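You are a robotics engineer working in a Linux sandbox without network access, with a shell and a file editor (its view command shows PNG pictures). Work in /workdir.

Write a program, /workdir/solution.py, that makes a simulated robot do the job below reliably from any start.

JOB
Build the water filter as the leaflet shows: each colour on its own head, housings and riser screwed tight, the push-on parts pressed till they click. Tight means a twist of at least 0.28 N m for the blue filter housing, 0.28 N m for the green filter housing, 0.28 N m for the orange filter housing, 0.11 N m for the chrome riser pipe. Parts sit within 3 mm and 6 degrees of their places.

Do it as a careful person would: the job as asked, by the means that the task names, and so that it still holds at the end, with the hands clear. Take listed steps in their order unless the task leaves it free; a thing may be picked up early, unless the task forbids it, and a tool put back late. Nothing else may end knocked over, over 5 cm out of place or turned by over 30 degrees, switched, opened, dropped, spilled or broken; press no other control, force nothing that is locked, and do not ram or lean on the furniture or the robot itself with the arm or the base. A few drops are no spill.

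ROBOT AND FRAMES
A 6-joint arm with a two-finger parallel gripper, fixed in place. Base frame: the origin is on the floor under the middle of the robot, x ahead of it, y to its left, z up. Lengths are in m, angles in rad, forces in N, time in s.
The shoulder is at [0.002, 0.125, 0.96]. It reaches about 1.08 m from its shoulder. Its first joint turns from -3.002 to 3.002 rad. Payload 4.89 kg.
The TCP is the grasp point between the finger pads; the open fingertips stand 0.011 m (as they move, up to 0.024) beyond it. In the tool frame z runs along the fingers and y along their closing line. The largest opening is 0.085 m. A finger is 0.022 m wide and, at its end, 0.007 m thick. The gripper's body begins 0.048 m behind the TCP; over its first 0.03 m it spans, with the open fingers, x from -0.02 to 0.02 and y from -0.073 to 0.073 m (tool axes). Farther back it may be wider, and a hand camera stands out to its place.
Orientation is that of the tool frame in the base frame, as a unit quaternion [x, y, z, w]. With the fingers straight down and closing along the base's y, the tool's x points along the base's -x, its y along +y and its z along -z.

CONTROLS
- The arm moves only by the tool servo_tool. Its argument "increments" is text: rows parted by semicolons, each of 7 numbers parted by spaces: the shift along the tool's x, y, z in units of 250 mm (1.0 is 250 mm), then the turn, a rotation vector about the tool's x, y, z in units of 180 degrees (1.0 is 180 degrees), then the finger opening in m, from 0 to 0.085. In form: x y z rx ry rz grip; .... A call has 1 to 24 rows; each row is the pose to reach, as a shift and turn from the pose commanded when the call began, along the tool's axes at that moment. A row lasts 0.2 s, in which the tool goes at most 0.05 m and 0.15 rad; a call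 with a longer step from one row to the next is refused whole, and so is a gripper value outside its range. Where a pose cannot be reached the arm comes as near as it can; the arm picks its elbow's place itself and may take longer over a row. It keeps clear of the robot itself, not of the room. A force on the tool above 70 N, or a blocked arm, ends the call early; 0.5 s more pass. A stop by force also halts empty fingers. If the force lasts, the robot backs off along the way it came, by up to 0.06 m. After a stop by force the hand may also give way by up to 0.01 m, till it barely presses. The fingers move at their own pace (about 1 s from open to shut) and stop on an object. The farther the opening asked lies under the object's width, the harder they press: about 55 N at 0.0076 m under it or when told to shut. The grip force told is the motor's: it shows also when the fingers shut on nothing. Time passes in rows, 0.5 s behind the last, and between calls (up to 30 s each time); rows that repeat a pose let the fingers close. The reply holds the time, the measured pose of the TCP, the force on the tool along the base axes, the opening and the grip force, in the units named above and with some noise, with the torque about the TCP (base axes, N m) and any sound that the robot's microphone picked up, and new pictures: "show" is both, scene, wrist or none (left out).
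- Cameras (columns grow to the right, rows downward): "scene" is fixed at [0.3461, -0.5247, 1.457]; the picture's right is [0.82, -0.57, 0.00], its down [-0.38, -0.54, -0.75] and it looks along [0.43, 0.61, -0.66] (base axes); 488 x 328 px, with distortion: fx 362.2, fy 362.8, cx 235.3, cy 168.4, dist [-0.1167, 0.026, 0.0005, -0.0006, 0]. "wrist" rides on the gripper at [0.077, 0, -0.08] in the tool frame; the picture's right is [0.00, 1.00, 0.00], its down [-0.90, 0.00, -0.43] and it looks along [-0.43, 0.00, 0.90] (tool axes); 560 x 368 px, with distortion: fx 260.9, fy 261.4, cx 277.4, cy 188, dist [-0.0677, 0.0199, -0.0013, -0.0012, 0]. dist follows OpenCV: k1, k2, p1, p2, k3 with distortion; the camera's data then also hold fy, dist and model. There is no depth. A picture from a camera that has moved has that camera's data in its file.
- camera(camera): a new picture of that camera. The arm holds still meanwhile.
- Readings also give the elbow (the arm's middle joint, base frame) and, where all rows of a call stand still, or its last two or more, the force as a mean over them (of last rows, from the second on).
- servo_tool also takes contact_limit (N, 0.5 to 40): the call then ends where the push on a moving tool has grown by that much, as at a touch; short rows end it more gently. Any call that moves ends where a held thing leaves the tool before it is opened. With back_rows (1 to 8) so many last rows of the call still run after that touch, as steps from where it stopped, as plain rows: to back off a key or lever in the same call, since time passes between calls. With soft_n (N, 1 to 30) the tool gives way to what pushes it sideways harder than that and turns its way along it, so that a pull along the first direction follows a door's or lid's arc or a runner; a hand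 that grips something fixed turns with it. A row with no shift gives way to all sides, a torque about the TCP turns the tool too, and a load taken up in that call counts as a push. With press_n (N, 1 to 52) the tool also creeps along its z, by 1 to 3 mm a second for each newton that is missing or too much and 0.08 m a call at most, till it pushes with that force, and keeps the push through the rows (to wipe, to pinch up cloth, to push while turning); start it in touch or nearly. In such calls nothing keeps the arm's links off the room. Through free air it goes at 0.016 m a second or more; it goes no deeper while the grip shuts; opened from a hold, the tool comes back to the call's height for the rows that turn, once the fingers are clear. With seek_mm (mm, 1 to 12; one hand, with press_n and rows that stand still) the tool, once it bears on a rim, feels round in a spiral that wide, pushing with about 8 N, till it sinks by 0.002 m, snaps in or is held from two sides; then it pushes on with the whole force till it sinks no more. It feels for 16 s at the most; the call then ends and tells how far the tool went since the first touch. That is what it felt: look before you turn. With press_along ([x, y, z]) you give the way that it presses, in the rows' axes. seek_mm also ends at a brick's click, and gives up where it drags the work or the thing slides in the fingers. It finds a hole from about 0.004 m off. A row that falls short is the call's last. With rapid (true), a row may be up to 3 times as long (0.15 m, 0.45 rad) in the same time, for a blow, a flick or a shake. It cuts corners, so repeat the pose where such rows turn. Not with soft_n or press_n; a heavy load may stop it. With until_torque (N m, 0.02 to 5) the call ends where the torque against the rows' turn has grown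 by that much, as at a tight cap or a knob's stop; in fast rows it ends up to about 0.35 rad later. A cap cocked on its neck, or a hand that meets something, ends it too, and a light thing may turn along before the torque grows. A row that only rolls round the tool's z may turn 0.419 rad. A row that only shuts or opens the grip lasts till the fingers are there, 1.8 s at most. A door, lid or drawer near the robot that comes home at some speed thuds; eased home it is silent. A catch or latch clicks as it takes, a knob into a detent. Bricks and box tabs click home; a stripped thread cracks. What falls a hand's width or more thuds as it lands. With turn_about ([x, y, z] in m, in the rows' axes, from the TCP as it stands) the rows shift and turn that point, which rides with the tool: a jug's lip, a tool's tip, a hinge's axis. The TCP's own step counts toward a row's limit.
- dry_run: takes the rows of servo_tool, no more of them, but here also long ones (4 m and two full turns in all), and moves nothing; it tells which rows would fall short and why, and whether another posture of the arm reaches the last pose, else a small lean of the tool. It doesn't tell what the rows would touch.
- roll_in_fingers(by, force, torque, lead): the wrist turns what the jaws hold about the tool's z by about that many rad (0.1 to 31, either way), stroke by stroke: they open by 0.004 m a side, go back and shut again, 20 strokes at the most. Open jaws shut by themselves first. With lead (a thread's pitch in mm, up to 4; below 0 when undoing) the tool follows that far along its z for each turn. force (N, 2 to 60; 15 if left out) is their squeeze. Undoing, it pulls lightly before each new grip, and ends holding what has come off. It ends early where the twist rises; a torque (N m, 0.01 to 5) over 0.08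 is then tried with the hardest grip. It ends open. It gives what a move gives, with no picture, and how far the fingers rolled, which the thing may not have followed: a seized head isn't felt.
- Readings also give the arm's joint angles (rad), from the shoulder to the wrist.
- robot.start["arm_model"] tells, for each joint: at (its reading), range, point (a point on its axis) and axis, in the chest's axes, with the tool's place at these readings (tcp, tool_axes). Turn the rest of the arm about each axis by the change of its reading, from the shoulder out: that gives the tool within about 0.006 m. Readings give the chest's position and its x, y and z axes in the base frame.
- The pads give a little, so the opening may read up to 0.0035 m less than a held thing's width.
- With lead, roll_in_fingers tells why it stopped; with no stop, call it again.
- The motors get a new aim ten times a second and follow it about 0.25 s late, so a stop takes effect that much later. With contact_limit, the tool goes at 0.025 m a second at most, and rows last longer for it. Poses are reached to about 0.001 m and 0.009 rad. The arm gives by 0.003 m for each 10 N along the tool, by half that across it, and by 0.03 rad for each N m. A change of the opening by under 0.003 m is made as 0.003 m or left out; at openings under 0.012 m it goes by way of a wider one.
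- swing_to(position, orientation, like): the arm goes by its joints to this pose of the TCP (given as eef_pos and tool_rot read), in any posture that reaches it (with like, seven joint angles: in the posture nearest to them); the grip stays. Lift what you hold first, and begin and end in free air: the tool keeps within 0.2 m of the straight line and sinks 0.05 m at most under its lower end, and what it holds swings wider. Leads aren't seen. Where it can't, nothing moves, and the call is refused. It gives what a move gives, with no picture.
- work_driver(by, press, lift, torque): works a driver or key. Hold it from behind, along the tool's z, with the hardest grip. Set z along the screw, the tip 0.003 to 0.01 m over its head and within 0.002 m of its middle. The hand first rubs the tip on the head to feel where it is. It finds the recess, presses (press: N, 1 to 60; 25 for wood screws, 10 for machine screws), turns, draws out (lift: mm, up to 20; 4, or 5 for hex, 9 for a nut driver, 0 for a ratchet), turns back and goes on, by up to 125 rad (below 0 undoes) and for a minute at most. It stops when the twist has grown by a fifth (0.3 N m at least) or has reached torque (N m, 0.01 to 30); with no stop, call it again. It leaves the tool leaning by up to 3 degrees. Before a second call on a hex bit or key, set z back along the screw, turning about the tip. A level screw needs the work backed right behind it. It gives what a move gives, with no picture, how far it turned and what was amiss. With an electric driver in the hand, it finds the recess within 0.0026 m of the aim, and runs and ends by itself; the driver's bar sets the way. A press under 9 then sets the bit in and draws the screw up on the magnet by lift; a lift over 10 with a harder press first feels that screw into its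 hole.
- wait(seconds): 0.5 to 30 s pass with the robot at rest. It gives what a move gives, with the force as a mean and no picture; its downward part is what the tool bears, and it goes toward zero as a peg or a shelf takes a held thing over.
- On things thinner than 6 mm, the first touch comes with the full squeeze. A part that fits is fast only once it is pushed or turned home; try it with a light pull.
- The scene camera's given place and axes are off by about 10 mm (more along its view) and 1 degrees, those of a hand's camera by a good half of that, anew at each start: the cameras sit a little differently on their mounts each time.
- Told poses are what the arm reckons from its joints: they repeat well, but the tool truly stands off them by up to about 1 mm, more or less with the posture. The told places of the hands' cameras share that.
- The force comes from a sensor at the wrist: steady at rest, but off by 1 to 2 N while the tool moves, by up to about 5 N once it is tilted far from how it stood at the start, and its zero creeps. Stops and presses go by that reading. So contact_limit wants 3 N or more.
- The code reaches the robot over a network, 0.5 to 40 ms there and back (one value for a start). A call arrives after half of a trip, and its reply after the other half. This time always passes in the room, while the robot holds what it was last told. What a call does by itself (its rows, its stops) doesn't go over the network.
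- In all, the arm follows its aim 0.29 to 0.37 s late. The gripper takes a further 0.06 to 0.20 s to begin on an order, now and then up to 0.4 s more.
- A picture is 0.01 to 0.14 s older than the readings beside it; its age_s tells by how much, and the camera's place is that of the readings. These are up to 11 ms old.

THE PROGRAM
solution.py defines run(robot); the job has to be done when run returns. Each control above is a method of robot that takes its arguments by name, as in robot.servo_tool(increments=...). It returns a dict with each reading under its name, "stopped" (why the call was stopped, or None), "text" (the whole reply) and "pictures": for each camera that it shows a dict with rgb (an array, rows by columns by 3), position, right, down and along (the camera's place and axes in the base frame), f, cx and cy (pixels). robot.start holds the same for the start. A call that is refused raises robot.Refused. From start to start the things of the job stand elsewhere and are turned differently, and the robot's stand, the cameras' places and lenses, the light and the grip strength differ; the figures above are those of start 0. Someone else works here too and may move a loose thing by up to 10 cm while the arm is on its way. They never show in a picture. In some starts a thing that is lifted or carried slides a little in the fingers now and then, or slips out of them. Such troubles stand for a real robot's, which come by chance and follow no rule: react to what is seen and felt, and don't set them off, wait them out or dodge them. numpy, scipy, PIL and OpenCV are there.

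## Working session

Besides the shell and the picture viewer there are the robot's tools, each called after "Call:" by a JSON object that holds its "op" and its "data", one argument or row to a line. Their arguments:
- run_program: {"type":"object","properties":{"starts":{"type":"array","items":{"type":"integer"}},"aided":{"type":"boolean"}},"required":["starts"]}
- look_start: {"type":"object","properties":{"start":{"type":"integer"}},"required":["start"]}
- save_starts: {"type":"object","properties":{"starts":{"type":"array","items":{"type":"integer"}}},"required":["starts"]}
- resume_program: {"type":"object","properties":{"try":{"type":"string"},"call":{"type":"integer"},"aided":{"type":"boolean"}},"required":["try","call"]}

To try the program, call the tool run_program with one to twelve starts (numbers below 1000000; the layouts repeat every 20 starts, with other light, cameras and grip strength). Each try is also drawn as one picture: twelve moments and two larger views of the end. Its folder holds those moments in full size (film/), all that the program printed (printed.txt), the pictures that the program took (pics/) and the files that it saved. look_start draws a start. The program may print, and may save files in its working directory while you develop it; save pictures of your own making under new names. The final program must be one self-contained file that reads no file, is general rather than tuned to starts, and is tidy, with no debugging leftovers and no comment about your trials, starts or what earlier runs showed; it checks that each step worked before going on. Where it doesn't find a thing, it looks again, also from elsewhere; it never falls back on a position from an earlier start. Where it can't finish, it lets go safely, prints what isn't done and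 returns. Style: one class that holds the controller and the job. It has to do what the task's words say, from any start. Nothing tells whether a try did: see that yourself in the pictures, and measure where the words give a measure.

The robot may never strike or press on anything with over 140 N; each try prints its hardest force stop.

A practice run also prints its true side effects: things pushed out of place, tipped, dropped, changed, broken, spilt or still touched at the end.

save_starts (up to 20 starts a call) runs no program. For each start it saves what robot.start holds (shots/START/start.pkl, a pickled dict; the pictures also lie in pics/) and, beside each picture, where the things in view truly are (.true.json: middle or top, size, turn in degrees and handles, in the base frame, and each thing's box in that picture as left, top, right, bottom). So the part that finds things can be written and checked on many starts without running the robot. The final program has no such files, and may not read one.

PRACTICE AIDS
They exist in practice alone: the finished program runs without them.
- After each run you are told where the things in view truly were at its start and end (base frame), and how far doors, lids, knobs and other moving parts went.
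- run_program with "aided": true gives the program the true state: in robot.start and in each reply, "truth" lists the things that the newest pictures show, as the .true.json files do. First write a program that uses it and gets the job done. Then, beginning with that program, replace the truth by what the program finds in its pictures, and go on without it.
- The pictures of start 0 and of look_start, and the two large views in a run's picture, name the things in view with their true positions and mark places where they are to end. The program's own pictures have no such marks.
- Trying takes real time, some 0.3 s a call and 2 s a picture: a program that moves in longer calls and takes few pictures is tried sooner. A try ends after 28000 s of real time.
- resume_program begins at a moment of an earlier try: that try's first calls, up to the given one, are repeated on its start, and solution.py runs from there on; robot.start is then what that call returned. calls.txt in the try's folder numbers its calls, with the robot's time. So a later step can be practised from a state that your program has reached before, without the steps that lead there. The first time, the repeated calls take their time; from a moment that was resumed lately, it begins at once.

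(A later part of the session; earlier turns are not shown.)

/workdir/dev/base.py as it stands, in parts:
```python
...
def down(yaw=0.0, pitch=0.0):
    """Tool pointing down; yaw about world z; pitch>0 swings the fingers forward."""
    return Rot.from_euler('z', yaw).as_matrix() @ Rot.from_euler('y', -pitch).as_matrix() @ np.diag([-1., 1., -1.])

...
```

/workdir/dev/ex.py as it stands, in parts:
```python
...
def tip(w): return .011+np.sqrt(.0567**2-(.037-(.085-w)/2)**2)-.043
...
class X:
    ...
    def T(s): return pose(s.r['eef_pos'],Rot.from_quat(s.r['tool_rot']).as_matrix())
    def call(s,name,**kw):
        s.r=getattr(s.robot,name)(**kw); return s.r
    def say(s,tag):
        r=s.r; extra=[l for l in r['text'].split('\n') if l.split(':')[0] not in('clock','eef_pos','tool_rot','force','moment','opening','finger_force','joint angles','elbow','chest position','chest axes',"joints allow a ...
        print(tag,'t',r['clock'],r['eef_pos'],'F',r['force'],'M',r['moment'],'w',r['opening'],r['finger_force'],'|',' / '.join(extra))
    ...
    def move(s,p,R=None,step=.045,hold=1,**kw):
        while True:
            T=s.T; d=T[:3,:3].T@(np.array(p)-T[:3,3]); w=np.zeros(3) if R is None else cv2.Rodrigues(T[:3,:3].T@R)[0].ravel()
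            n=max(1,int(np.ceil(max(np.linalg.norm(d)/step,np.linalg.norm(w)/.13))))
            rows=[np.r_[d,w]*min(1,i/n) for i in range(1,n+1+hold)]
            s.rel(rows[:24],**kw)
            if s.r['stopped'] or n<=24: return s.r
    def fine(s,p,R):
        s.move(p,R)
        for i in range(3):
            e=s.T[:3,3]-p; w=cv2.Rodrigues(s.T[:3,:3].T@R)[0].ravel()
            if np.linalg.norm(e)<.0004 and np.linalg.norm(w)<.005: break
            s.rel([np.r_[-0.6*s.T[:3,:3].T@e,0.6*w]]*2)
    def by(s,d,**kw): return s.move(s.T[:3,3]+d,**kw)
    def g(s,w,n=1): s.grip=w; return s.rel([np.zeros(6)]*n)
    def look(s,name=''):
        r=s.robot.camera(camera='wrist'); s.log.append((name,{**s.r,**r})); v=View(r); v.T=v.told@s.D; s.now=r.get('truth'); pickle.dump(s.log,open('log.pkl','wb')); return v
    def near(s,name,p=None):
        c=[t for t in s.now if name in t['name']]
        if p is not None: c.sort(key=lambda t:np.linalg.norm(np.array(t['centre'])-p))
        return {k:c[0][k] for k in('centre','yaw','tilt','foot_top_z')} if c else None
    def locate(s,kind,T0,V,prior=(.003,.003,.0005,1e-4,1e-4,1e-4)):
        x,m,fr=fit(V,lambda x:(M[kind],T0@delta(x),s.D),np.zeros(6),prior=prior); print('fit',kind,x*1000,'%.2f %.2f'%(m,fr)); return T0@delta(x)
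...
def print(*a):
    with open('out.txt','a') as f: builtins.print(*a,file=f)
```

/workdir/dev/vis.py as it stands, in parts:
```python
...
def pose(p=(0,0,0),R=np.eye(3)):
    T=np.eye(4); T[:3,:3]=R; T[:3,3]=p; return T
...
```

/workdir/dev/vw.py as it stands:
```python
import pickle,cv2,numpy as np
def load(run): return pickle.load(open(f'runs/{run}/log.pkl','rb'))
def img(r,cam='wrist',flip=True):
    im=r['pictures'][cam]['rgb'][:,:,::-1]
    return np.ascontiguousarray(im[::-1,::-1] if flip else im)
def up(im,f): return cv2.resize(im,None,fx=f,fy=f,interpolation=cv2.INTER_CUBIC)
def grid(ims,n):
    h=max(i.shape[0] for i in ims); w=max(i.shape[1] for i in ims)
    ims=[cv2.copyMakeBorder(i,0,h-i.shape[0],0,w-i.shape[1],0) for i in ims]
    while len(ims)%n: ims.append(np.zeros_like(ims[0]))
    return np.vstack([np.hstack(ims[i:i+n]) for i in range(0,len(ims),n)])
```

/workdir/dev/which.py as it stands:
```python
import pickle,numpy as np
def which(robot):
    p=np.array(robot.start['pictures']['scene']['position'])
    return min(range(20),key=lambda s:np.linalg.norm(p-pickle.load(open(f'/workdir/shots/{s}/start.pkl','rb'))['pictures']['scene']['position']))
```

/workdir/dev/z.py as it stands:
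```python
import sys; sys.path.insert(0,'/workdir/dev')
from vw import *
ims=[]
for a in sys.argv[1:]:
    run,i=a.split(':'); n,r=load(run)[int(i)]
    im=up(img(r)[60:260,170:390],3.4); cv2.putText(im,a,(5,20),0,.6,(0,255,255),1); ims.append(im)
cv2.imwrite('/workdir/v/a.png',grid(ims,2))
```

```bash
cd /workdir; cat > dev/o.sh <<'E'
cat runs/$1*/out.txt | grep -v '^fit' | sed "s/M \[[^]]*\]//; s/| mean.*//; s/; the commanded.*//; s/'//g; s/foot_top_z//; s/centre//" | cut -c1-170
E
sh dev/o.sh 010 | paste -sd' ' | sed 's/ \(grip\|up\|046\|top\|sq\|lift\|==\) /\n\1 /g; s/  */ /g'
```

```text
== 0.1 0.04
grip t 12.3 [0.6114, 0.0201, 0.7618] F [0.3, -0.5, 0.4] w 0.0545 20.8 tip 0.7414 {: [0.613, 0.021, 0.751], yaw: -90.0, tilt: 1, : [0.748, 0.753]}
up t 13.7 [0.6115, 0.0204, 0.7683] F [0.2, -0.2, 0.2] w 0.05 0.3 | stopped in row 4: the held thing left the tool tip 0.7471 {: [0.612, 0.02, 0.754], yaw: -109.0, tilt: 1, : [0.751, 0.757]}
046 t 16.3 [0.6115, 0.0204, 0.7704] F [0.3, -0.2, 0.9] w 0.0456 0.6 tip 0.7484 {: [0.612, 0.02, 0.755], yaw: -115.0, tilt: 0, : [0.753, 0.757]}
top t 17.5 [0.6113, 0.0202, 0.7756] F [0.2, -0.2, 0.6] w 0.0456 0.0 | tip 0.7536 {: [0.614, 0.022, 0.753], yaw: -115.0, tilt: 6, : [0.748, 0.758]}
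sq t 18.8 [0.6114, 0.0199, 0.7768] F [-0.5, -2.2, 1.3] w 0.0407 1.0 | tip 0.7541 {: [0.615, 0.025, 0.75], yaw: -116.0, tilt: 12, : [0.743, 0.758]}
lift t 20.8 [0.6113, 0.0201, 0.8] F [0.6, -0.2, 0.0] w 0.0405 0.1 | tip 0.7773 {: [0.615, 0.025, 0.75], yaw: -116.0, tilt: 14, : [0.742, 0.759]}
lift t 22.1 [0.6102, 0.0207, 0.8502] F [0.4, 0.1, 0.4] w 0.0405 0.1 | tip 0.8275 {: [0.615, 0.025, 0.75], yaw: -116.0, tilt: 14, : [0.742, 0.759]}
== 0.1 0.032
grip t 31.1 [0.6118, -0.0542, 0.7617] F [0.4, -0.1, 0.6] w 0.0545 19.8 tip 0.7413 {: [0.613, -0.054, 0.751], yaw: -90.0, tilt: 0, : [0.748, 0.753]}
up t 32.6 [0.6121, -0.0541, 0.7705] F [-0.1, -0.7, 0.5] w 0.05 1.2 | stopped in row 5: the held thing left the tool tip 0.7493 {: [0.612, -0.054, 0.754], yaw: -115.0, tilt: 1, : [0.751, 0.757]}
046 t 35.1 [0.6111, -0.0543, 0.7709] F [0.4, -0.5, 0.6] w 0.0456 0.7 tip 0.7489 {: [0.609, -0.052, 0.765], yaw: 60.0, tilt: 155, : [0.751, 0.78]}
top t 36.3 [0.6122, -0.0545, 0.776] F [-0.6, -1.9, 1.3] w 0.0456 1.3 | tip 0.7540 {: [0.608, -0.056, 0.767], yaw: 61.0, tilt: 147, : [0.75, 0.784]}
sq t 37.4 [0.6122, -0.0536, 0.7766] F [0.8, 1.4, 0.9] w 0.0321 1.3 | tip 0.7529 {: [0.605, -0.06, 0.75], yaw: 54.0, tilt: 158, : [0.734, 0.766]}
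lift t 39.4 [0.6114, -0.0546, 0.8007] F [0.6, 0.0, 0.6] w 0.0316 0.0 | tip 0.7769 {: [0.604, -0.061, 0.749], yaw: 52.0, tilt: 156, : [0.733, 0.766]}
lift t 40.7 [0.6115, -0.0539, 0.8499] F [-0.3, 0.2, 0.3] w 0.0316 0.1 | tip 0.8261 {: [0.604, -0.061, 0.749], yaw: 52.0, tilt: 156, : [0.733, 0.766]}
== 0.1 0.024
grip t 51.9 [0.6101, -0.1346, 0.7617] F [0.4, -0.5, 0.8] w 0.0545 20.3 tip 0.7413 {: [0.612, -0.134, 0.751], yaw: -89.0, tilt: 0, : [0.748, 0.753]}
up t 53.6 [0.6102, -0.1347, 0.7713] F [0.1, -0.3, 0.2] w 0.0496 0.6 | stopped in row 5: the held thing left the tool tip 0.7500 {: [0.612, -0.135, 0.754], yaw: -116.0, tilt: 3, : [0.75, 0.757]}
046 t 56.1 [0.6104, -0.1347, 0.7704] F [0.3, -0.4, 0.4] w 0.0545 44.0 tip 0.7500 {: [0.612, -0.135, 0.753], yaw: -115.0, tilt: 3, : [0.749, 0.756]}
top t 56.9 [0.6112, -0.1338, 0.776] F [0.4, -0.3, 0.1] w 0.0452 0.5 | stopped in row 2: the held thing left the tool tip 0.7539 {: [0.611, -0.133, 0.755], yaw: -112.0, tilt: 0, : [0.753, 0.757]}
sq t 58.1 [0.6107, -0.1344, 0.7802] F [-1.4, -1.5, 4.9] w 0.0239 1.7 | tip 0.7559 {: [0.614, -0.129, 0.755], yaw: -113.0, tilt: 0, : [0.753, 0.757]}
lift t 59.8 [0.6104, -0.1343, 0.798] F [0.0, -0.3, -0.1] w 0.0239 0.1 | tip 0.7737 {: [0.614, -0.13, 0.75], yaw: -113.0, tilt: 16, : [0.74, 0.76]}
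lift t 61.2 [0.611, -0.134, 0.8498] F [0.0, -0.3, 0.1] w 0.0239 0.0 | tip 0.8255 {: [0.614, -0.13, 0.75], yaw: -113.0, tilt: 16, : [0.74, 0.76]}
== 0 0.04
grip t 10.6 [0.6661, -0.0452, 0.7615] F [0.5, 0.0, 0.4] w 0.0539 16.4 tip 0.7410 {: [0.668, -0.045, 0.751], yaw: -84.0, tilt: 0, : [0.748, 0.753]}
up t 12.0 [0.6661, -0.0454, 0.7711] F [0.9, 0.2, -0.8] w 0.0504 1.5 | stopped in row 5: the held thing left the tool tip 0.7499 {: [0.668, -0.045, 0.753], yaw: -84.0, tilt: 0, : [0.751, 0.755]}
046 t 14.5 [0.6662, -0.0455, 0.7707] F [0.7, 0.4, -1.1] w 0.0539 43.3 tip 0.7502 {: [0.668, -0.045, 0.753], yaw: -83.0, tilt: 1, : [0.75, 0.755]}
top t 15.3 [0.6661, -0.0452, 0.7759] F [0.3, 0.2, -0.8] w 0.0455 0.1 | stopped in row 2: the held thing left the tool tip 0.7539 {: [0.669, -0.045, 0.755], yaw: -76.0, tilt: 0, : [0.753, 0.757]}
sq t 16.9 [0.6663, -0.0453, 0.7765] F [0.6, 0.2, -0.8] w 0.0399 1.7 | tip 0.7537 {: [0.669, -0.045, 0.755], yaw: -76.0, tilt: 0, : [0.753, 0.757]}
lift t 18.9 [0.6663, -0.0455, 0.8001] F [0.7, -0.4, -0.7] w 0.0392 0.1 | tip 0.7772 {: [0.669, -0.044, 0.75], yaw: -78.0, tilt: 0, : [0.748, 0.752]}
lift t 20.2 [0.666, -0.0453, 0.8503] F [0.0, 0.6, -0.8] w 0.0392 0.1 | tip 0.8274 {: [0.669, -0.044, 0.75], yaw: -78.0, tilt: 0, : [0.748, 0.752]}
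== 0 0.032
grip t 31.1 [0.6735, -0.1208, 0.7622] F [0.8, 0.2, -0.4] w 0.0539 16.5 tip 0.7417 {: [0.676, -0.12, 0.751], yaw: -85.0, tilt: 0, : [0.748, 0.753]}
up t 32.5 [0.6733, -0.1207, 0.7706] F [0.2, 0.1, -0.3] w 0.0504 0.5 | stopped in row 5: the held thing left the tool tip 0.7494 {: [0.676, -0.12, 0.754], yaw: -83.0, tilt: 1, : [0.752, 0.756]}
046 t 35.0 [0.6733, -0.1206, 0.7705] F [0.0, 0.2, -0.5] w 0.0539 43.6 tip 0.7500 {: [0.676, -0.12, 0.753], yaw: -83.0, tilt: 1, : [0.751, 0.755]}
top t 35.9 [0.6732, -0.1206, 0.7755] F [0.7, 0.6, -0.3] w 0.0451 0.6 | stopped in row 2: the held thing left the tool tip 0.7534 {: [0.673, -0.12, 0.757], yaw: -76.0, tilt: 6, : [0.752, 0.762]}
sq t 37.0 [0.6732, -0.1207, 0.7799] F [-8.5, 3.3, 20.1] w 0.0318 0.0 | tip 0.7562 {: [0.674, -0.121, 0.755], yaw: -75.0, tilt: 1, : [0.752, 0.757]}
lift t 39.0 [0.6733, -0.1206, 0.7975] F [0.1, 0.3, -0.5] w 0.0318 0.1 | tip 0.7738 {: [0.675, -0.119, 0.75], yaw: -77.0, tilt: 0, : [0.748, 0.752]}
lift t 40.4 [0.6734, -0.1205, 0.8495] F [0.2, 0.6, -0.3] w 0.0318 0.1 | tip 0.8258 {: [0.675, -0.119, 0.75], yaw: -77.0, tilt: 0, : [0.748, 0.752]}
== 0 0.024
grip t 51.2 [0.6804, -0.1954, 0.761] F [0.0, 0.8, 0.3] w 0.0539 17.9 tip 0.7405 {: [0.682, -0.195, 0.751], yaw: -85.0, tilt: 0, : [0.748, 0.753]}
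up t 52.6 [0.6806, -0.1957, 0.77] F [0.2, 0.5, -0.8] w 0.05 0.1 | stopped in row 5: the held thing left the tool tip 0.7488 {: [0.682, -0.195, 0.753], yaw: -84.0, tilt: 0, : [0.751, 0.755]}
046 t 55.3 [0.6806, -0.1957, 0.7703] F [0.2, 0.3, -1.0] w 0.0536 36.5 tip 0.7498 {: [0.682, -0.195, 0.754], yaw: -79.0, tilt: 4, : [0.75, 0.759]}
top t 56.2 [0.6804, -0.1954, 0.7759] F [0.5, 0.5, -0.2] w 0.0465 1.3 | stopped in row 2: the held thing left the tool tip 0.7540 {: [0.681, -0.195, 0.756], yaw: -78.0, tilt: 1, : [0.753, 0.758]}
sq t 57.3 [0.6803, -0.1955, 0.7784] F [0.4, 0.2, 0.6] w 0.0252 5.3 | tip 0.7541 {: [0.681, -0.195, 0.755], yaw: -75.0, tilt: 0, : [0.753, 0.757]}
lift t 59.3 [0.6802, -0.1954, 0.799] F [0.6, 0.6, -0.8] w 0.0252 4.7 | tip 0.7747 {: [0.681, -0.195, 0.776], yaw: -75.0, tilt: 0, : [0.774, 0.778]}
lift t 60.7 [0.6809, -0.1958, 0.8504] F [0.5, 0.4, -0.9] w 0.0252 4.8 | tip 0.8261 {: [0.681, -0.195, 0.827], yaw: -75.0, tilt: 0, : [0.825, 0.83]}
```

```bash
cd /workdir; cat > solution.py <<'E'
import sys; sys.path.insert(0,'/workdir/dev')
from ex import *
def run(robot):
    x=X(robot,3); x.grip=.024
    p=np.array([.62,.06])
    def st(tag):
        x.say(tag); x.look(tag); t=x.near('ring',[*p,.75]); print('      tip %.4f'%(x.T[2,3]-tip(x.r['opening'])),t); return np.array(t['centre'])
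    x.call('wait',seconds=3); x.say('wait')
    x.move([*x.T[:2,3],.93]); x.move([*p,.93],down()); x.move([*p,.78]); st('hover')
    x.move([*p,.7315+tip(.024)]); x.g(.066,3); c=st('open'); x.move([*p,.78]); x.call('wait',seconds=3); x.say('wait')
    for sq in (.052,.049,.045,.040,.034,.028):
        print('==',sq)
        p=x.locate('ring',pose([*c[:2],.730]),[x.look('pre')])[:2,3]
        x.fine(np.r_[p,.7305+tip(sq)],down()); x.g(sq,3); st('grip')
        x.by([0,0,.004],step=.001); st('up'); x.by([0,0,.01],step=.005); st('up'); x.call('wait',seconds=3); st('wait')
        x.move([*p,.732+tip(sq)]); x.g(.066,3); x.move([*p,.78]); c=st('open')
    p=x.locate('ring',pose([*c[:2],.730]),[x.look('pre')])[:2,3]
    x.g(.02,2); x.fine(np.r_[p+[0,.024],.7305+tip(.004)],down()); x.g(0,3); st('grip'); x.by([0,0,.03],step=.005); st('up'); x.call('wait',seconds=3); st('wait')
E
tail -3 runs/010_start3/calls.txt
```

```text
66 59.3 s camera
67 60.7 s servo_tool
68 60.7 s camera
```

Call:
{"op": "resume_program", "data": {
  "try": "010_start3",
  "call": 68,
  "aided": true
}}

```text
start 3: the program ran to its end; ended at 196 s after 119 calls; force stops 0; side effects: wf seal2 is still touched; picture: runs/011_start3/film.png
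truly, at the start (base frame, m): water filter base middle [0.819, 0.208, 0.759], turned -87.0 degrees; black sealing ring middle [0.668, -0.045, 0.75], turned -84.0 degrees; black sealing ring middle [0.675, -0.12, 0.75], turned -84.0 degrees; black sealing ring middle [0.683, -0.196, 0.75], turned -84.0 degrees; sediment cartridge middle [0.748, 0.442, 0.754], turned -76.0 degrees; blue filter housing middle [0.795, 0.55, 0.793], turned -80.0 degrees; red vent cap middle [0.76, -0.05, 0.744], turned 66.0 degrees; carbon cartridge middle [0.68, 0.607, 0.775], turned -80.0 degrees; green filter housing middle [0.809, 0.473, 0.793], turned -80.0 degrees; red vent cap middle [0.728, -0.129, 0.744], turned 11.0 degrees; mineral cartridge middle [0.693, 0.533, 0.775], turned -80.0 degrees; orange filter housing middle [0.782, 0.628, 0.793], turned -80.0 degrees; red vent cap middle [0.844, -0.143, 0.744], turned -110.0 degrees; chrome riser pipe middle [0.828, -0.035, 0.801], turned -84.0 degrees; chrome swivel spout middle [0.801, -0.094, 0.749], turned 168.0 degrees; grey inlet elbow middle [0.834, -0.18, 0.751], turned -84.0 degrees
truly, at the end (base frame, m): water filter base middle [0.819, 0.208, 0.759], turned -87.0 degrees; black sealing ring middle [0.669, -0.044, 0.75], turned -78.0 degrees; black sealing ring middle [0.675, -0.119, 0.75], turned -77.0 degrees; black sealing ring middle [0.619, 0.077, 0.762], turned -75.0 degrees; sediment cartridge middle [0.748, 0.442, 0.754], turned -76.0 degrees; blue filter housing middle [0.795, 0.55, 0.793], turned -80.0 degrees; red vent cap middle [0.76, -0.049, 0.744], turned 66.0 degrees; carbon cartridge middle [0.68, 0.607, 0.775], turned -80.0 degrees; green filter housing middle [0.809, 0.473, 0.793], turned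 -80.0 degrees; red vent cap middle [0.728, -0.129, 0.744], turned 11.0 degrees; mineral cartridge middle [0.693, 0.533, 0.775], turned -80.0 degrees; orange filter housing middle [0.782, 0.628, 0.793], turned -80.0 degrees; red vent cap middle [0.844, -0.143, 0.744], turned -110.0 degrees; chrome riser pipe middle [0.828, -0.035, 0.801], turned -85.0 degrees; chrome swivel spout middle [0.802, -0.095, 0.746], turned -15.0 degrees; grey inlet elbow middle [0.834, -0.18, 0.751], turned -85.0 degrees
```

```bash
cd /workdir; cat > dev/o.sh <<'E'
cat runs/$1*/out.txt | grep -v '^fit' | sed "s/M \[[^]]*\]//; s/; the commanded.*//; s/'//g; s/foot_top_z: //; s/centre: //; s/stopped in//" | cut -c1-170 | awk '/^   /{printf "%s",$0;next}{printf "\n%s",$0}' | sed 's/  */ /g'
E
sh dev/o.sh 011
```

```text
wait t 64.3 [0.681, -0.1958, 0.8506] F [0.7, 0.2, -0.5] w 0.0252 5.2 | mean force: [0.74, 0.28, -0.75]
hover t 69.6 [0.6199, 0.0601, 0.78] F [0.3, 1.2, -0.3] w 0.0252 4.5 | tip 0.7557 {[0.62, 0.061, 0.757], yaw: -75.0, tilt: 0, [0.754, 0.759]}
open t 72.7 [0.6201, 0.06, 0.7561] F [0.7, 0.8, -0.4] w 0.0665 0.1 | mean force: [0.6, 0.74, 0.15] tip 0.7387 {[0.621, 0.061, 0.732], yaw: -75.0, tilt: 0, [0.73, 0.734]}
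wait t 77.3 [0.6194, 0.0603, 0.7797] F [0.9, 0.0, -0.8] w 0.0665 0.1 | mean force: [0.65, 0.13, -0.87]
== 0.052
grip t 83.4 [0.6183, 0.0601, 0.7515] F [1.0, 1.0, -0.5] w 0.0525 1.0 | mean force: [1.13, 0.81, -0.24] tip 0.7307 {[0.621, 0.061, 0.732], yaw: -75.0, tilt: 0, [0.73, 0.734]}
up t 85.3 [0.6189, 0.0595, 0.7553] F [1.0, -0.1, -0.3] w 0.0525 0.4 | tip 0.7345 {[0.621, 0.06, 0.736], yaw: -75.0, tilt: 0, [0.734, 0.738]}
up t 86.9 [0.619, 0.0597, 0.7656] F [0.2, 0.5, -0.6] w 0.0525 1.3 | tip 0.7448 {[0.621, 0.06, 0.746], yaw: -75.0, tilt: 0, [0.744, 0.748]}
wait t 90.5 [0.6191, 0.0597, 0.7656] F [0.6, 0.7, -0.7] w 0.0525 0.8 | mean force: [0.42, 0.54, -0.77] tip 0.7448 {[0.621, 0.06, 0.746], yaw: -75.0, tilt: 0, [0.744, 0.748]}
open t 94.5 [0.6181, 0.06, 0.7799] F [0.8, 0.6, -0.8] w 0.0665 0.0 | tip 0.7625 {[0.62, 0.061, 0.732], yaw: -75.0, tilt: 0, [0.73, 0.734]}
== 0.049
grip t 100.6 [0.6187, 0.0601, 0.7536] F [-0.1, 0.2, 4.2] w 0.0504 1.9 | mean force: [0.33, 0.56, 1.74] tip 0.7324 {[0.62, 0.061, 0.732], yaw: -75.0, tilt: 0, [0.73, 0.734]}
up t 102.5 [0.6191, 0.0606, 0.7565] F [0.8, 0.9, -0.4] w 0.0497 0.0 | tip 0.7352 {[0.621, 0.061, 0.732], yaw: -75.0, tilt: 0, [0.73, 0.734]}
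up t 104.1 [0.619, 0.0605, 0.766] F [0.3, 0.3, -0.7] w 0.0497 0.1 | tip 0.7447 {[0.621, 0.061, 0.732], yaw: -75.0, tilt: 0, [0.73, 0.734]}
wait t 107.7 [0.6191, 0.0605, 0.766] F [0.5, 0.8, -1.0] w 0.0497 0.0 | mean force: [0.52, 0.57, -0.69] tip 0.7447 {[0.621, 0.061, 0.732], yaw: -75.0, tilt: 0, [0.73, 0.734]}
open t 111.7 [0.6178, 0.0601, 0.7793] F [0.9, 0.0, -0.6] w 0.0665 0.0 | tip 0.7619 {[0.621, 0.061, 0.732], yaw: -75.0, tilt: 0, [0.73, 0.734]}
== 0.045
grip t 116.4 [0.6189, 0.0608, 0.7556] F [0.2, 0.7, 5.3] w 0.0437 0.1 | mean force: [-0.06, 0.93, 4.05] tip 0.7333 {[0.621, 0.063, 0.732], yaw: -75.0, tilt: 0, [0.73, 0.734]}
up t 118.4 [0.6188, 0.0605, 0.7563] F [0.4, 0.4, -0.4] w 0.0451 0.0 | tip 0.7342 {[0.621, 0.063, 0.732], yaw: -75.0, tilt: 0, [0.73, 0.734]}
up t 120.0 [0.6188, 0.0605, 0.7663] F [0.5, 0.3, -0.3] w 0.0451 0.1 | tip 0.7442 {[0.621, 0.063, 0.732], yaw: -75.0, tilt: 0, [0.73, 0.734]}
wait t 123.5 [0.6188, 0.0605, 0.7663] F [0.5, 0.7, -0.3] w 0.0451 0.1 | mean force: [0.32, 0.67, -0.42] tip 0.7442 {[0.621, 0.063, 0.732], yaw: -75.0, tilt: 0, [0.73, 0.734]}
open t 127.5 [0.6188, 0.0607, 0.7799] F [0.4, 1.1, -1.1] w 0.0665 0.1 | tip 0.7625 {[0.621, 0.063, 0.732], yaw: -75.0, tilt: 0, [0.73, 0.734]}
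== 0.04
grip t 134.9 [0.619, 0.0619, 0.7561] F [-0.4, 0.0, 5.2] w 0.0403 0.0 | mean force: [-0.05, 0.06, 4.9] tip 0.7333 {[0.621, 0.065, 0.732], yaw: -75.0, tilt: 0, [0.73, 0.734]}
up t 136.8 [0.619, 0.0621, 0.7572] F [0.5, 1.0, -0.7] w 0.0403 0.1 | tip 0.7344 {[0.621, 0.065, 0.732], yaw: -75.0, tilt: 0, [0.73, 0.734]}
up t 138.4 [0.619, 0.0621, 0.7674] F [0.8, 0.9, -0.9] w 0.0403 0.1 | tip 0.7446 {[0.621, 0.065, 0.732], yaw: -75.0, tilt: 0, [0.73, 0.734]}
wait t 142.0 [0.6191, 0.0621, 0.7674] F [0.8, 0.6, -0.8] w 0.0403 0.0 | mean force: [0.85, 0.74, -0.86] tip 0.7446 {[0.621, 0.065, 0.732], yaw: -75.0, tilt: 0, [0.73, 0.734]}
open t 146.0 [0.6199, 0.0629, 0.7799] F [0.1, 0.5, -0.7] w 0.0665 0.1 | tip 0.7625 {[0.621, 0.066, 0.732], yaw: -75.0, tilt: 0, [0.73, 0.734]}
== 0.034
grip t 152.5 [0.6192, 0.0642, 0.7566] F [-1.9, -1.0, 6.6] w 0.0343 2.0 | mean force: [-0.9, -0.56, 4.62] tip 0.7331 {[0.621, 0.068, 0.732], yaw: -75.0, tilt: 0, [0.73, 0.734]}
up t 154.5 [0.6198, 0.0649, 0.7579] F [0.6, 0.5, -0.1] w 0.0343 0.1 | tip 0.7344 {[0.622, 0.068, 0.732], yaw: -75.0, tilt: 0, [0.73, 0.734]}
up t 156.0 [0.6193, 0.0649, 0.7679] F [0.9, 0.6, -0.6] w 0.0343 0.1 | tip 0.7444 {[0.622, 0.068, 0.732], yaw: -75.0, tilt: 0, [0.73, 0.734]}
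wait t 159.6 [0.6193, 0.0649, 0.7679] F [0.7, 0.4, -0.5] w 0.0343 0.0 | mean force: [0.76, 0.76, -0.55] tip 0.7444 {[0.622, 0.068, 0.732], yaw: -75.0, tilt: 0, [0.73, 0.734]}
open t 163.6 [0.6188, 0.0641, 0.7796] F [1.1, -0.1, -0.7] w 0.0665 0.2 | tip 0.7622 {[0.622, 0.068, 0.732], yaw: -75.0, tilt: 0, [0.73, 0.734]}
== 0.028
grip t 170.1 [0.6202, 0.0662, 0.7571] F [-0.7, -0.8, 5.7] w 0.0283 1.2 | mean force: [-0.44, -0.78, 4.14] tip 0.7331 {[0.622, 0.076, 0.732], yaw: -75.0, tilt: 0, [0.73, 0.734]}
up t 172.1 [0.6197, 0.0673, 0.7584] F [0.9, 0.7, -0.4] w 0.0283 0.0 | tip 0.7344 {[0.621, 0.076, 0.732], yaw: -75.0, tilt: 0, [0.73, 0.734]}
up t 173.7 [0.6197, 0.0673, 0.7683] F [0.3, 0.8, -0.4] w 0.0283 0.1 | tip 0.7443 {[0.621, 0.076, 0.732], yaw: -75.0, tilt: 0, [0.73, 0.734]}
wait t 177.3 [0.6198, 0.0673, 0.7683] F [0.4, 0.7, -0.5] w 0.0283 0.0 | mean force: [0.44, 0.71, -0.56] tip 0.7443 {[0.621, 0.076, 0.732], yaw: -75.0, tilt: 0, [0.73, 0.734]}
open t 181.5 [0.6198, 0.0674, 0.78] F [0.7, 0.0, -0.3] w 0.0665 0.0 | tip 0.7626 {[0.621, 0.077, 0.732], yaw: -73.0, tilt: 0, [0.73, 0.734]}
grip t 189.7 [0.619, 0.1002, 0.7544] F [0.4, 0.0, -0.2] w 0.0053 53.7 | mean force: [0.68, 0.26, -0.03] tip 0.7298 {[0.619, 0.077, 0.732], yaw: -75.0, tilt: 0, [0.73, 0.734]}
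up t 192.1 [0.6188, 0.1004, 0.7851] F [1.0, -0.1, -1.2] w 0.0053 54.0 | tip 0.7605 {[0.619, 0.077, 0.762], yaw: -75.0, tilt: 0, [0.76, 0.764]}
wait t 195.7 [0.6188, 0.1004, 0.7849] F [1.0, 0.4, -1.3] w 0.0053 53.6 | mean force: [0.97, 0.41, -1.11] tip 0.7603 {[0.619, 0.077, 0.762], yaw: -75.0, tilt: 0, [0.76, 0.764]}
```

```bash
cd /workdir; sed -i 's/,3.4)/,2.3)/; s/grid(ims,2)/grid(ims,3)/' dev/z.py; python3 dev/z.py 010_start2:2 010_start2:3 010_start2:4 010_start3:2 010_start3:3 010_start3:4 010_start3:21 011_start3:0 011_start3:-1
```

```text
(no output)
```

View /workdir/v/a.png

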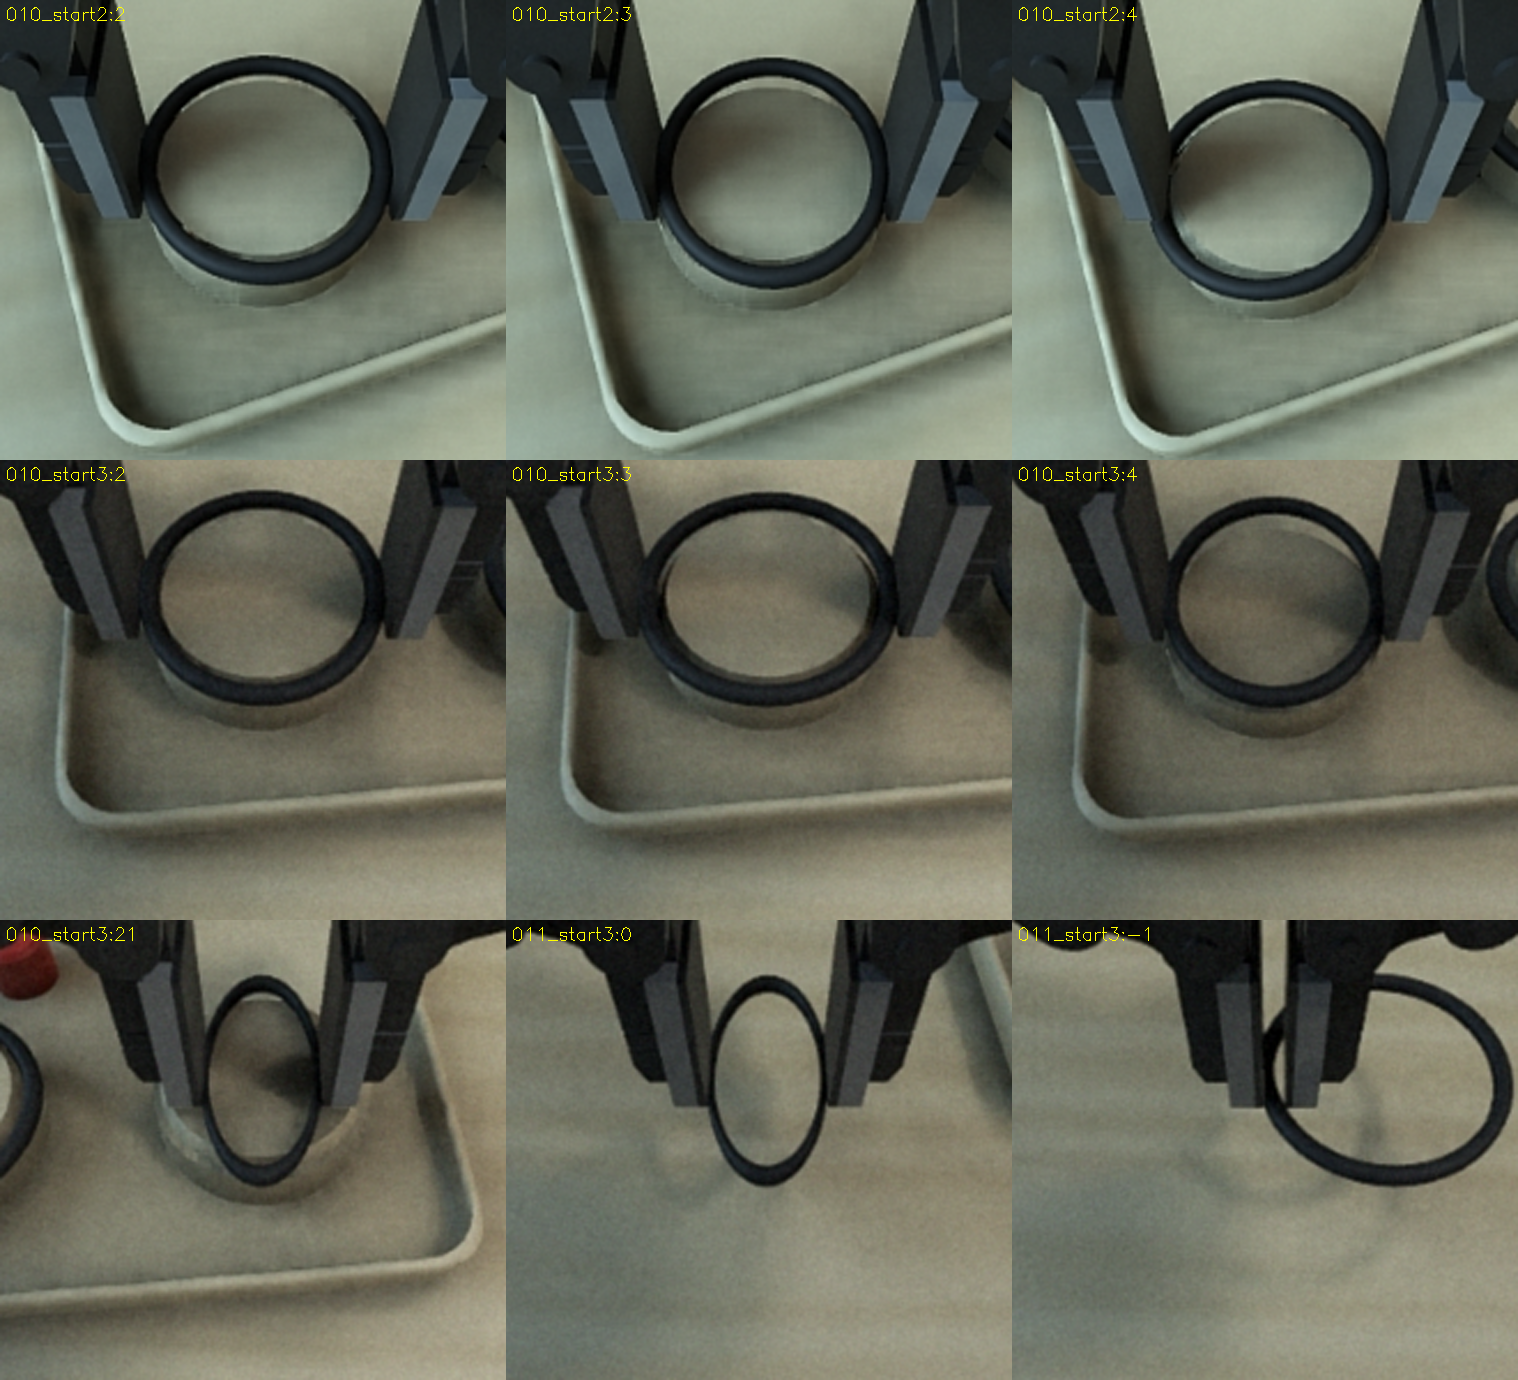

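```bash
cd /workdir; cat > solution.py <<'E'
import sys; sys.path.insert(0,'/workdir/dev')
from ex import *
from which import which
def rows(x,L,**kw):
    x.grip=L[-1][-1]
    return x.call('servo_tool',increments='; '.join(' '.join('%.6f'%v for v in [*(np.array(r[:3])/.25),*(np.array(r[3:6])/np.pi),r[6]]) for r in L),**kw)
up=lambda d,g,dx=0,rz=0:[dx,0,-d,0,0,rz,g]
def run(robot):
    S=which(robot); x=X(robot,S)
    rings=sorted([t['centre'] for t in x.tr if 'ring' in t['name']],key=lambda c:-c[1])
    for k,c in enumerate(rings):
        v=(S*3+k)%6; print('==',v)
        x.grip=.066; x.move([*x.T[:2,3],.95]); x.move([*c[:2],.95],down()); x.move([*c[:2],.82])
        P=x.locate('ring',pose([*c[:2],.748]),[x.look('pre')]); p=P[:2,3]
        def st(tag): x.say(tag); x.look(tag); print('      tip %.4f'%(x.T[2,3]-tip(x.r['opening'])),x.near('ring',[*p,.76]))
        x.fine(np.r_[p,.739+tip(.054)],down())
        if v==0:
            for w in (.0552,.0548,.0544,.054,.0536):
                x.g(.06,2); x.g(w,3); x.say('try %.4f'%w)
                if x.r['finger_force']>.4: break
            for i in range(6): rows(x,[up(.001,w),up(.002,w)]); st('up')
        elif v in(1,2):
            w=(.052,.050)[v-1]; x.g(w,3)
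            for i in range(9): rows(x,[up(.001,w),up(.002,w)]); st('up')
        else:
            x.g(.05,3); st('grip')
            rows(x,[up(.001*i,.05) for i in range(1,7)]); st('up')
            if v==3: rows(x,[up(.001*i,.05,.002*i) for i in range(1,4)]); st('side')
            if v==4: rows(x,[up(.001*i,.05,0,.1*i) for i in range(1,3)]); st('twist'); rows(x,[up(0,.05,.002*i) for i in range(1,4)]); st('side')
            if v==5: rows(x,[[0,0,-.001*i,0,.05*i,0,.05] for i in range(1,4)]); st('pitch')
            rows(x,[up(.001*i,.05) for i in range(1,4)]); st('up')
        x.move([*p,.80],step=.005); st('lift')
E
```

```text
(no output)
```

Call:
{"op": "run_program", "data": {
  "starts": [0,1],
  "aided": true
}}

```text
start 0: the program ran to its end; ended at 75 s after 84 calls; force stops 0; side effects: none; picture: runs/012_start0/film.png
truly, at the start (base frame, m): water filter base middle [0.799, 0.202, 0.759], turned -94.0 degrees; black sealing ring middle [0.68, -0.034, 0.75], turned -90.0 degrees; black sealing ring middle [0.68, -0.11, 0.75], turned -90.0 degrees; black sealing ring middle [0.68, -0.186, 0.75], turned -90.0 degrees; sediment cartridge middle [0.674, 0.459, 0.754], turned 100.0 degrees; blue filter housing middle [0.787, 0.557, 0.793], turned -87.0 degrees; red vent cap middle [0.685, 0.062, 0.737], turned -149.0 degrees; carbon cartridge middle [0.679, 0.627, 0.775], turned -87.0 degrees; green filter housing middle [0.791, 0.478, 0.793], turned -87.0 degrees; red vent cap middle [0.752, -0.082, 0.744], turned -90.0 degrees; mineral cartridge middle [0.683, 0.551, 0.775], turned -87.0 degrees; orange filter housing middle [0.782, 0.636, 0.793], turned -87.0 degrees; red vent cap middle [0.827, -0.218, 0.744], turned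 8.0 degrees; chrome riser pipe middle [0.84, -0.04, 0.801], turned -90.0 degrees; chrome swivel spout middle [0.816, -0.11, 0.772], turned -90.0 degrees; grey inlet elbow middle [0.749, -0.129, 0.745], turned -98.0 degrees
truly, at the end (base frame, m): water filter base middle [0.799, 0.202, 0.759], turned -94.0 degrees; black sealing ring middle [0.68, -0.032, 0.75], turned -90.0 degrees; black sealing ring middle [0.68, -0.109, 0.75], turned -91.0 degrees; black sealing ring middle [0.681, -0.185, 0.751], turned -84.0 degrees; sediment cartridge middle [0.674, 0.459, 0.754], turned 100.0 degrees; blue filter housing middle [0.787, 0.557, 0.793], turned -87.0 degrees; carbon cartridge middle [0.679, 0.627, 0.775], turned -87.0 degrees; green filter housing middle [0.791, 0.478, 0.793], turned -87.0 degrees; red vent cap middle [0.752, -0.081, 0.744], turned -90.0 degrees; mineral cartridge middle [0.683, 0.551, 0.775], turned -87.0 degrees; orange filter housing middle [0.782, 0.636, 0.793], turned -87.0 degrees; red vent cap middle [0.826, -0.217, 0.744], turned 7.0 degrees; chrome swivel spout middle [0.816, -0.11, 0.772], turned -90.0 degrees; grey inlet elbow middle [0.749, -0.129, 0.745], turned -98.0 degrees; black flow knob middle [0.868, -0.18, 0.747], turned -52.0 degrees; beige fittings tray middle [0.76, -0.11, 0.741], turned -90.0 degrees

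start 1: the program ran to its end; ended at 47 s after 53 calls; force stops 0; side effects: none; picture: runs/012_start1/film.png
truly, at the start (base frame, m): water filter base middle [0.68, 0.15, 0.759], turned -90.0 degrees; black sealing ring middle [0.575, -0.083, 0.75], turned -89.0 degrees; black sealing ring middle [0.576, -0.159, 0.75], turned -89.0 degrees; black sealing ring middle [0.577, -0.235, 0.75], turned -89.0 degrees; sediment cartridge middle [0.576, 0.272, 0.747], turned -121.0 degrees; blue filter housing middle [0.692, 0.489, 0.793], turned -81.0 degrees; red vent cap middle [0.569, 0.028, 0.737], turned -151.0 degrees; carbon cartridge middle [0.577, 0.548, 0.775], turned -81.0 degrees; green filter housing middle [0.704, 0.411, 0.793], turned -81.0 degrees; red vent cap middle [0.648, -0.13, 0.744], turned -89.0 degrees; mineral cartridge middle [0.589, 0.473, 0.775], turned -81.0 degrees; orange filter housing middle [0.68, 0.567, 0.793], turned -81.0 degrees; red vent cap middle [0.648, -0.182, 0.744], turned -89.0 degrees; chrome riser pipe middle [0.735, -0.087, 0.801], turned -89.0 degrees; chrome swivel spout middle [0.679, -0.107, 0.745], turned 126.0 degrees; grey inlet elbow middle [0.768, -0.235, 0.745], turned -44.0 degrees
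truly, at the end (base frame, m): water filter base middle [0.68, 0.15, 0.759], turned -90.0 degrees; black sealing ring middle [0.579, -0.073, 0.749], turned -58.0 degrees; black sealing ring middle [0.571, -0.156, 0.751], turned -101.0 degrees; black sealing ring middle [0.574, -0.233, 0.75], turned -90.0 degrees; sediment cartridge middle [0.576, 0.272, 0.747], turned -121.0 degrees; blue filter housing middle [0.692, 0.489, 0.793], turned -81.0 degrees; red vent cap middle [0.569, 0.028, 0.737], turned -151.0 degrees; carbon cartridge middle [0.577, 0.548, 0.775], turned -81.0 degrees; green filter housing middle [0.704, 0.411, 0.793], turned -81.0 degrees; red vent cap middle [0.646, -0.129, 0.744], turned -90.0 degrees; mineral cartridge middle [0.589, 0.473, 0.775], turned -81.0 degrees; orange filter housing middle [0.68, 0.567, 0.793], turned -81.0 degrees; red vent cap middle [0.646, -0.181, 0.744], turned -90.0 degrees; chrome riser pipe middle [0.734, -0.086, 0.801], turned -90.0 degrees; chrome swivel spout middle [0.677, -0.106, 0.746], turned 126.0 degrees; grey inlet elbow middle [0.765, -0.235, 0.745], turned -44.0 degrees
```

```bash
cd /workdir; sh dev/o.sh 012 | sed 's/| mean force[^]]*\]//; s/the held thing left the tool/LEFT/; s/t [0-9.]* \[/[/'
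```

```text
== 0
try 0.0552 [0.6809, -0.0341, 0.7593] F [0.4, 0.0, 0.0] w 0.0552 0.2 
try 0.0548 [0.6809, -0.0341, 0.7593] F [0.4, -0.2, 0.0] w 0.0552 0.0 
try 0.0544 [0.6809, -0.0341, 0.7593] F [0.4, -0.1, -0.1] w 0.0543 0.0 
try 0.0540 [0.6809, -0.0341, 0.7593] F [0.4, -0.2, 0.1] w 0.0543 0.1 
try 0.0536 [0.6809, -0.0341, 0.7593] F [0.5, -0.2, -0.1] w 0.054 3.1 
up [0.6808, -0.0339, 0.7612] F [0.4, -0.5, -0.3] w 0.054 2.7 | tip 0.7407 {[0.68, -0.034, 0.752], yaw: -90.0, tilt: 0, [0.75, 0.754]}
up [0.6808, -0.034, 0.763] F [0.2, -0.2, -0.2] w 0.054 1.9 | tip 0.7425 {[0.68, -0.034, 0.753], yaw: -90.0, tilt: 1, [0.75, 0.755]}
up [0.6808, -0.0339, 0.7651] F [0.2, 0.1, -0.7] w 0.054 1.3 | tip 0.7446 {[0.68, -0.034, 0.752], yaw: -90.0, tilt: 1, [0.75, 0.755]}
up [0.681, -0.0336, 0.7674] F [0.2, 0.0, -0.4] w 0.054 1.7 | tip 0.7469 {[0.68, -0.034, 0.753], yaw: -90.0, tilt: 1, [0.75, 0.756]}
up [0.6809, -0.0339, 0.7694] F [0.3, 0.1, -0.4] w 0.054 2.1 | tip 0.7489 {[0.68, -0.034, 0.753], yaw: -90.0, tilt: 1, [0.751, 0.756]}
up [0.6809, -0.0339, 0.7713] F [0.3, 0.1, -0.4] w 0.054 2.8 | tip 0.7508 {[0.68, -0.034, 0.753], yaw: -90.0, tilt: 2, [0.75, 0.756]}
lift [0.6814, -0.0343, 0.7999] F [0.3, 0.2, 0.0] w 0.0531 0.1 | tip 0.7793 {[0.68, -0.033, 0.75], yaw: -90.0, tilt: 0, [0.748, 0.752]}
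== 1
up [0.6809, -0.1099, 0.7613] F [0.5, -0.1, 0.0] w 0.054 7.3 | tip 0.7408 {[0.68, -0.11, 0.753], yaw: -90.0, tilt: 0, [0.751, 0.755]}
up [0.6811, -0.11, 0.7637] F [0.4, 0.1, 0.0] w 0.0543 9.1 | tip 0.7433 {[0.68, -0.11, 0.753], yaw: -90.0, tilt: 0, [0.751, 0.755]}
up [0.6809, -0.1097, 0.7657] F [0.1, -0.1, -0.3] w 0.0531 2.1 | row 2: LEFT tip 0.7451 {[0.68, -0.11, 0.751], yaw: -91.0, tilt: 2, [0.748, 0.754]}
up [0.681, -0.1097, 0.768] F [0.3, 0.2, 0.2] w 0.0537 4.9 | tip 0.7475 {[0.68, -0.11, 0.754], yaw: -91.0, tilt: 2, [0.751, 0.757]}
up [0.6807, -0.1097, 0.7697] F [0.2, 0.2, -0.1] w 0.054 8.0 | tip 0.7492 {[0.68, -0.11, 0.754], yaw: -91.0, tilt: 2, [0.75, 0.757]}
up [0.6809, -0.11, 0.7717] F [0.3, 0.7, -0.5] w 0.054 7.0 | row 2: LEFT tip 0.7512 {[0.68, -0.11, 0.753], yaw: -91.0, tilt: 2, [0.75, 0.757]}
up [0.6807, -0.1098, 0.7738] F [0.5, 0.4, -0.9] w 0.0519 0.1 | row 2: LEFT tip 0.7529 {[0.68, -0.11, 0.75], yaw: -91.0, tilt: 0, [0.748, 0.753]}
up [0.6809, -0.1098, 0.7759] F [0.0, 0.8, -0.4] w 0.0519 0.0 | tip 0.7550 {[0.68, -0.11, 0.75], yaw: -91.0, tilt: 0, [0.748, 0.752]}
up [0.6809, -0.1097, 0.7781] F [0.5, -0.2, -0.7] w 0.0519 0.1 | tip 0.7572 {[0.68, -0.11, 0.75], yaw: -91.0, tilt: 0, [0.748, 0.752]}
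lift [0.6808, -0.1098, 0.7997] F [0.3, 0.7, -0.1] w 0.0519 0.0 | tip 0.7788 {[0.68, -0.11, 0.75], yaw: -91.0, tilt: 0, [0.748, 0.752]}
== 2
up [0.6806, -0.1855, 0.762] F [0.6, 0.2, -0.1] w 0.054 20.8 | tip 0.7415 {[0.68, -0.185, 0.753], yaw: -90.0, tilt: 1, [0.751, 0.755]}
up [0.6804, -0.1855, 0.7635] F [0.1, 0.6, 0.0] w 0.0519 5.8 | row 2: LEFT tip 0.7426 {[0.681, -0.185, 0.755], yaw: -87.0, tilt: 6, [0.749, 0.761]}
up [0.6805, -0.1855, 0.7656] F [0.3, -0.3, -0.1] w 0.0519 8.0 | tip 0.7447 {[0.681, -0.185, 0.754], yaw: -87.0, tilt: 5, [0.749, 0.759]}
up [0.6804, -0.1852, 0.7676] F [0.7, 0.2, -0.5] w 0.0516 6.0 | row 2: LEFT tip 0.7467 {[0.681, -0.185, 0.754], yaw: -87.0, tilt: 6, [0.749, 0.759]}
up [0.6804, -0.1853, 0.7696] F [0.5, 0.3, -0.2] w 0.0528 10.8 | tip 0.7489 {[0.681, -0.185, 0.755], yaw: -87.0, tilt: 6, [0.749, 0.76]}
up [0.6805, -0.1853, 0.7717] F [0.3, 0.1, -0.3] w 0.0516 7.9 | tip 0.7508 {[0.681, -0.185, 0.755], yaw: -87.0, tilt: 6, [0.749, 0.76]}
up [0.6805, -0.1853, 0.7739] F [0.3, -0.1, -0.3] w 0.0528 13.1 | row 2: LEFT tip 0.7532 {[0.681, -0.185, 0.755], yaw: -87.0, tilt: 6, [0.749, 0.761]}
up [0.6803, -0.1853, 0.7758] F [0.5, -0.3, -0.4] w 0.0492 0.0 | row 2: LEFT tip 0.7544 {[0.681, -0.185, 0.751], yaw: -84.0, tilt: 6, [0.746, 0.757]}
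up [0.6803, -0.1851, 0.7778] F [1.2, -0.4, -0.4] w 0.0492 0.0 | tip 0.7564 {[0.681, -0.185, 0.751], yaw: -84.0, tilt: 5, [0.746, 0.756]}
lift [0.6809, -0.1854, 0.7998] F [0.5, -0.5, -0.6] w 0.0492 0.1 | tip 0.7784 {[0.681, -0.185, 0.751], yaw: -84.0, tilt: 5, [0.746, 0.756]}
== 3
grip [0.5742, -0.0824, 0.7598] F [0.3, -0.6, 3.8] w 0.0541 16.4  tip 0.7394 {[0.575, -0.082, 0.751], yaw: -89.0, tilt: 0, [0.748, 0.753]}
up [0.5738, -0.0824, 0.7646] F [-0.2, -0.3, -0.4] w 0.0508 2.7 | row 6: LEFT tip 0.7435 {[0.575, -0.083, 0.753], yaw: -89.0, tilt: 2, [0.75, 0.756]}
side [0.5678, -0.0825, 0.7676] F [0.4, -0.5, 0.0] w 0.0508 3.3 | tip 0.7465 {[0.569, -0.083, 0.754], yaw: -89.0, tilt: 6, [0.749, 0.759]}
up [0.5675, -0.0825, 0.7711] F [0.2, -0.3, -0.2] w 0.0529 8.7 | tip 0.7504 {[0.57, -0.083, 0.754], yaw: -89.0, tilt: 6, [0.749, 0.76]}
lift [0.5707, -0.0827, 0.7853] F [0.0, 0.3, -0.5] w 0.0496 0.0 | row 4: LEFT tip 0.7640 {[0.581, -0.073, 0.75], yaw: -57.0, tilt: 25, [0.732, 0.767]}
== 4
grip [0.5754, -0.1579, 0.7595] F [0.0, -0.6, 0.5] w 0.0541 16.0  tip 0.7391 {[0.576, -0.158, 0.751], yaw: -89.0, tilt: 1, [0.748, 0.753]}
up [0.5752, -0.1577, 0.7653] F [-0.3, 0.1, -0.2] w 0.0532 10.0 | row 6: LEFT tip 0.7447 {[0.576, -0.158, 0.753], yaw: -89.0, tilt: 2, [0.75, 0.756]}
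twist [0.5754, -0.1576, 0.767] F [-0.1, -0.5, -0.4] w 0.0532 10.2 | row 2: LEFT tip 0.7464 {[0.576, -0.158, 0.754], yaw: -100.0, tilt: 3, [0.75, 0.757]}
side [0.5695, -0.1568, 0.7673] F [0.7, -0.1, -0.1] w 0.0536 11.8 | row 3: LEFT tip 0.7468 {[0.571, -0.157, 0.754], yaw: -100.0, tilt: 4, [0.749, 0.758]}
up [0.5695, -0.1566, 0.7703] F [0.0, -0.5, -0.5] w 0.0529 8.9 | tip 0.7496 {[0.571, -0.157, 0.755], yaw: -99.0, tilt: 6, [0.749, 0.76]}
lift [0.572, -0.1575, 0.7853] F [-0.2, 0.0, 0.1] w 0.0496 0.1 | row 4: LEFT tip 0.7640 {[0.572, -0.157, 0.751], yaw: -100.0, tilt: 11, [0.743, 0.759]}
== 5
grip [0.5746, -0.2329, 0.7593] F [2.0, -1.2, 0.3] w 0.0541 16.2  tip 0.7389 {[0.575, -0.233, 0.751], yaw: -89.0, tilt: 1, [0.748, 0.753]}
up [0.5743, -0.2326, 0.7652] F [0.0, -0.4, -0.4] w 0.0529 8.7 | row 6: LEFT tip 0.7445 {[0.575, -0.233, 0.754], yaw: -90.0, tilt: 2, [0.751, 0.757]}
pitch [0.574, -0.2324, 0.7683] F [-0.2, -0.2, -0.1] w 0.0536 12.2 | row 3: LEFT tip 0.7478 {[0.573, -0.232, 0.755], yaw: -90.0, tilt: 6, [0.749, 0.761]}
up [0.574, -0.2322, 0.7713] F [-0.4, -0.1, -0.3] w 0.052 5.1 | tip 0.7504 {[0.574, -0.232, 0.754], yaw: -90.0, tilt: 4, [0.75, 0.758]}
lift [0.5748, -0.2325, 0.7855] F [-0.3, -0.2, 0.0] w 0.0496 0.0 | row 4: LEFT tip 0.7642 {[0.574, -0.233, 0.75], yaw: -90.0, tilt: 0, [0.748, 0.753]}
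```

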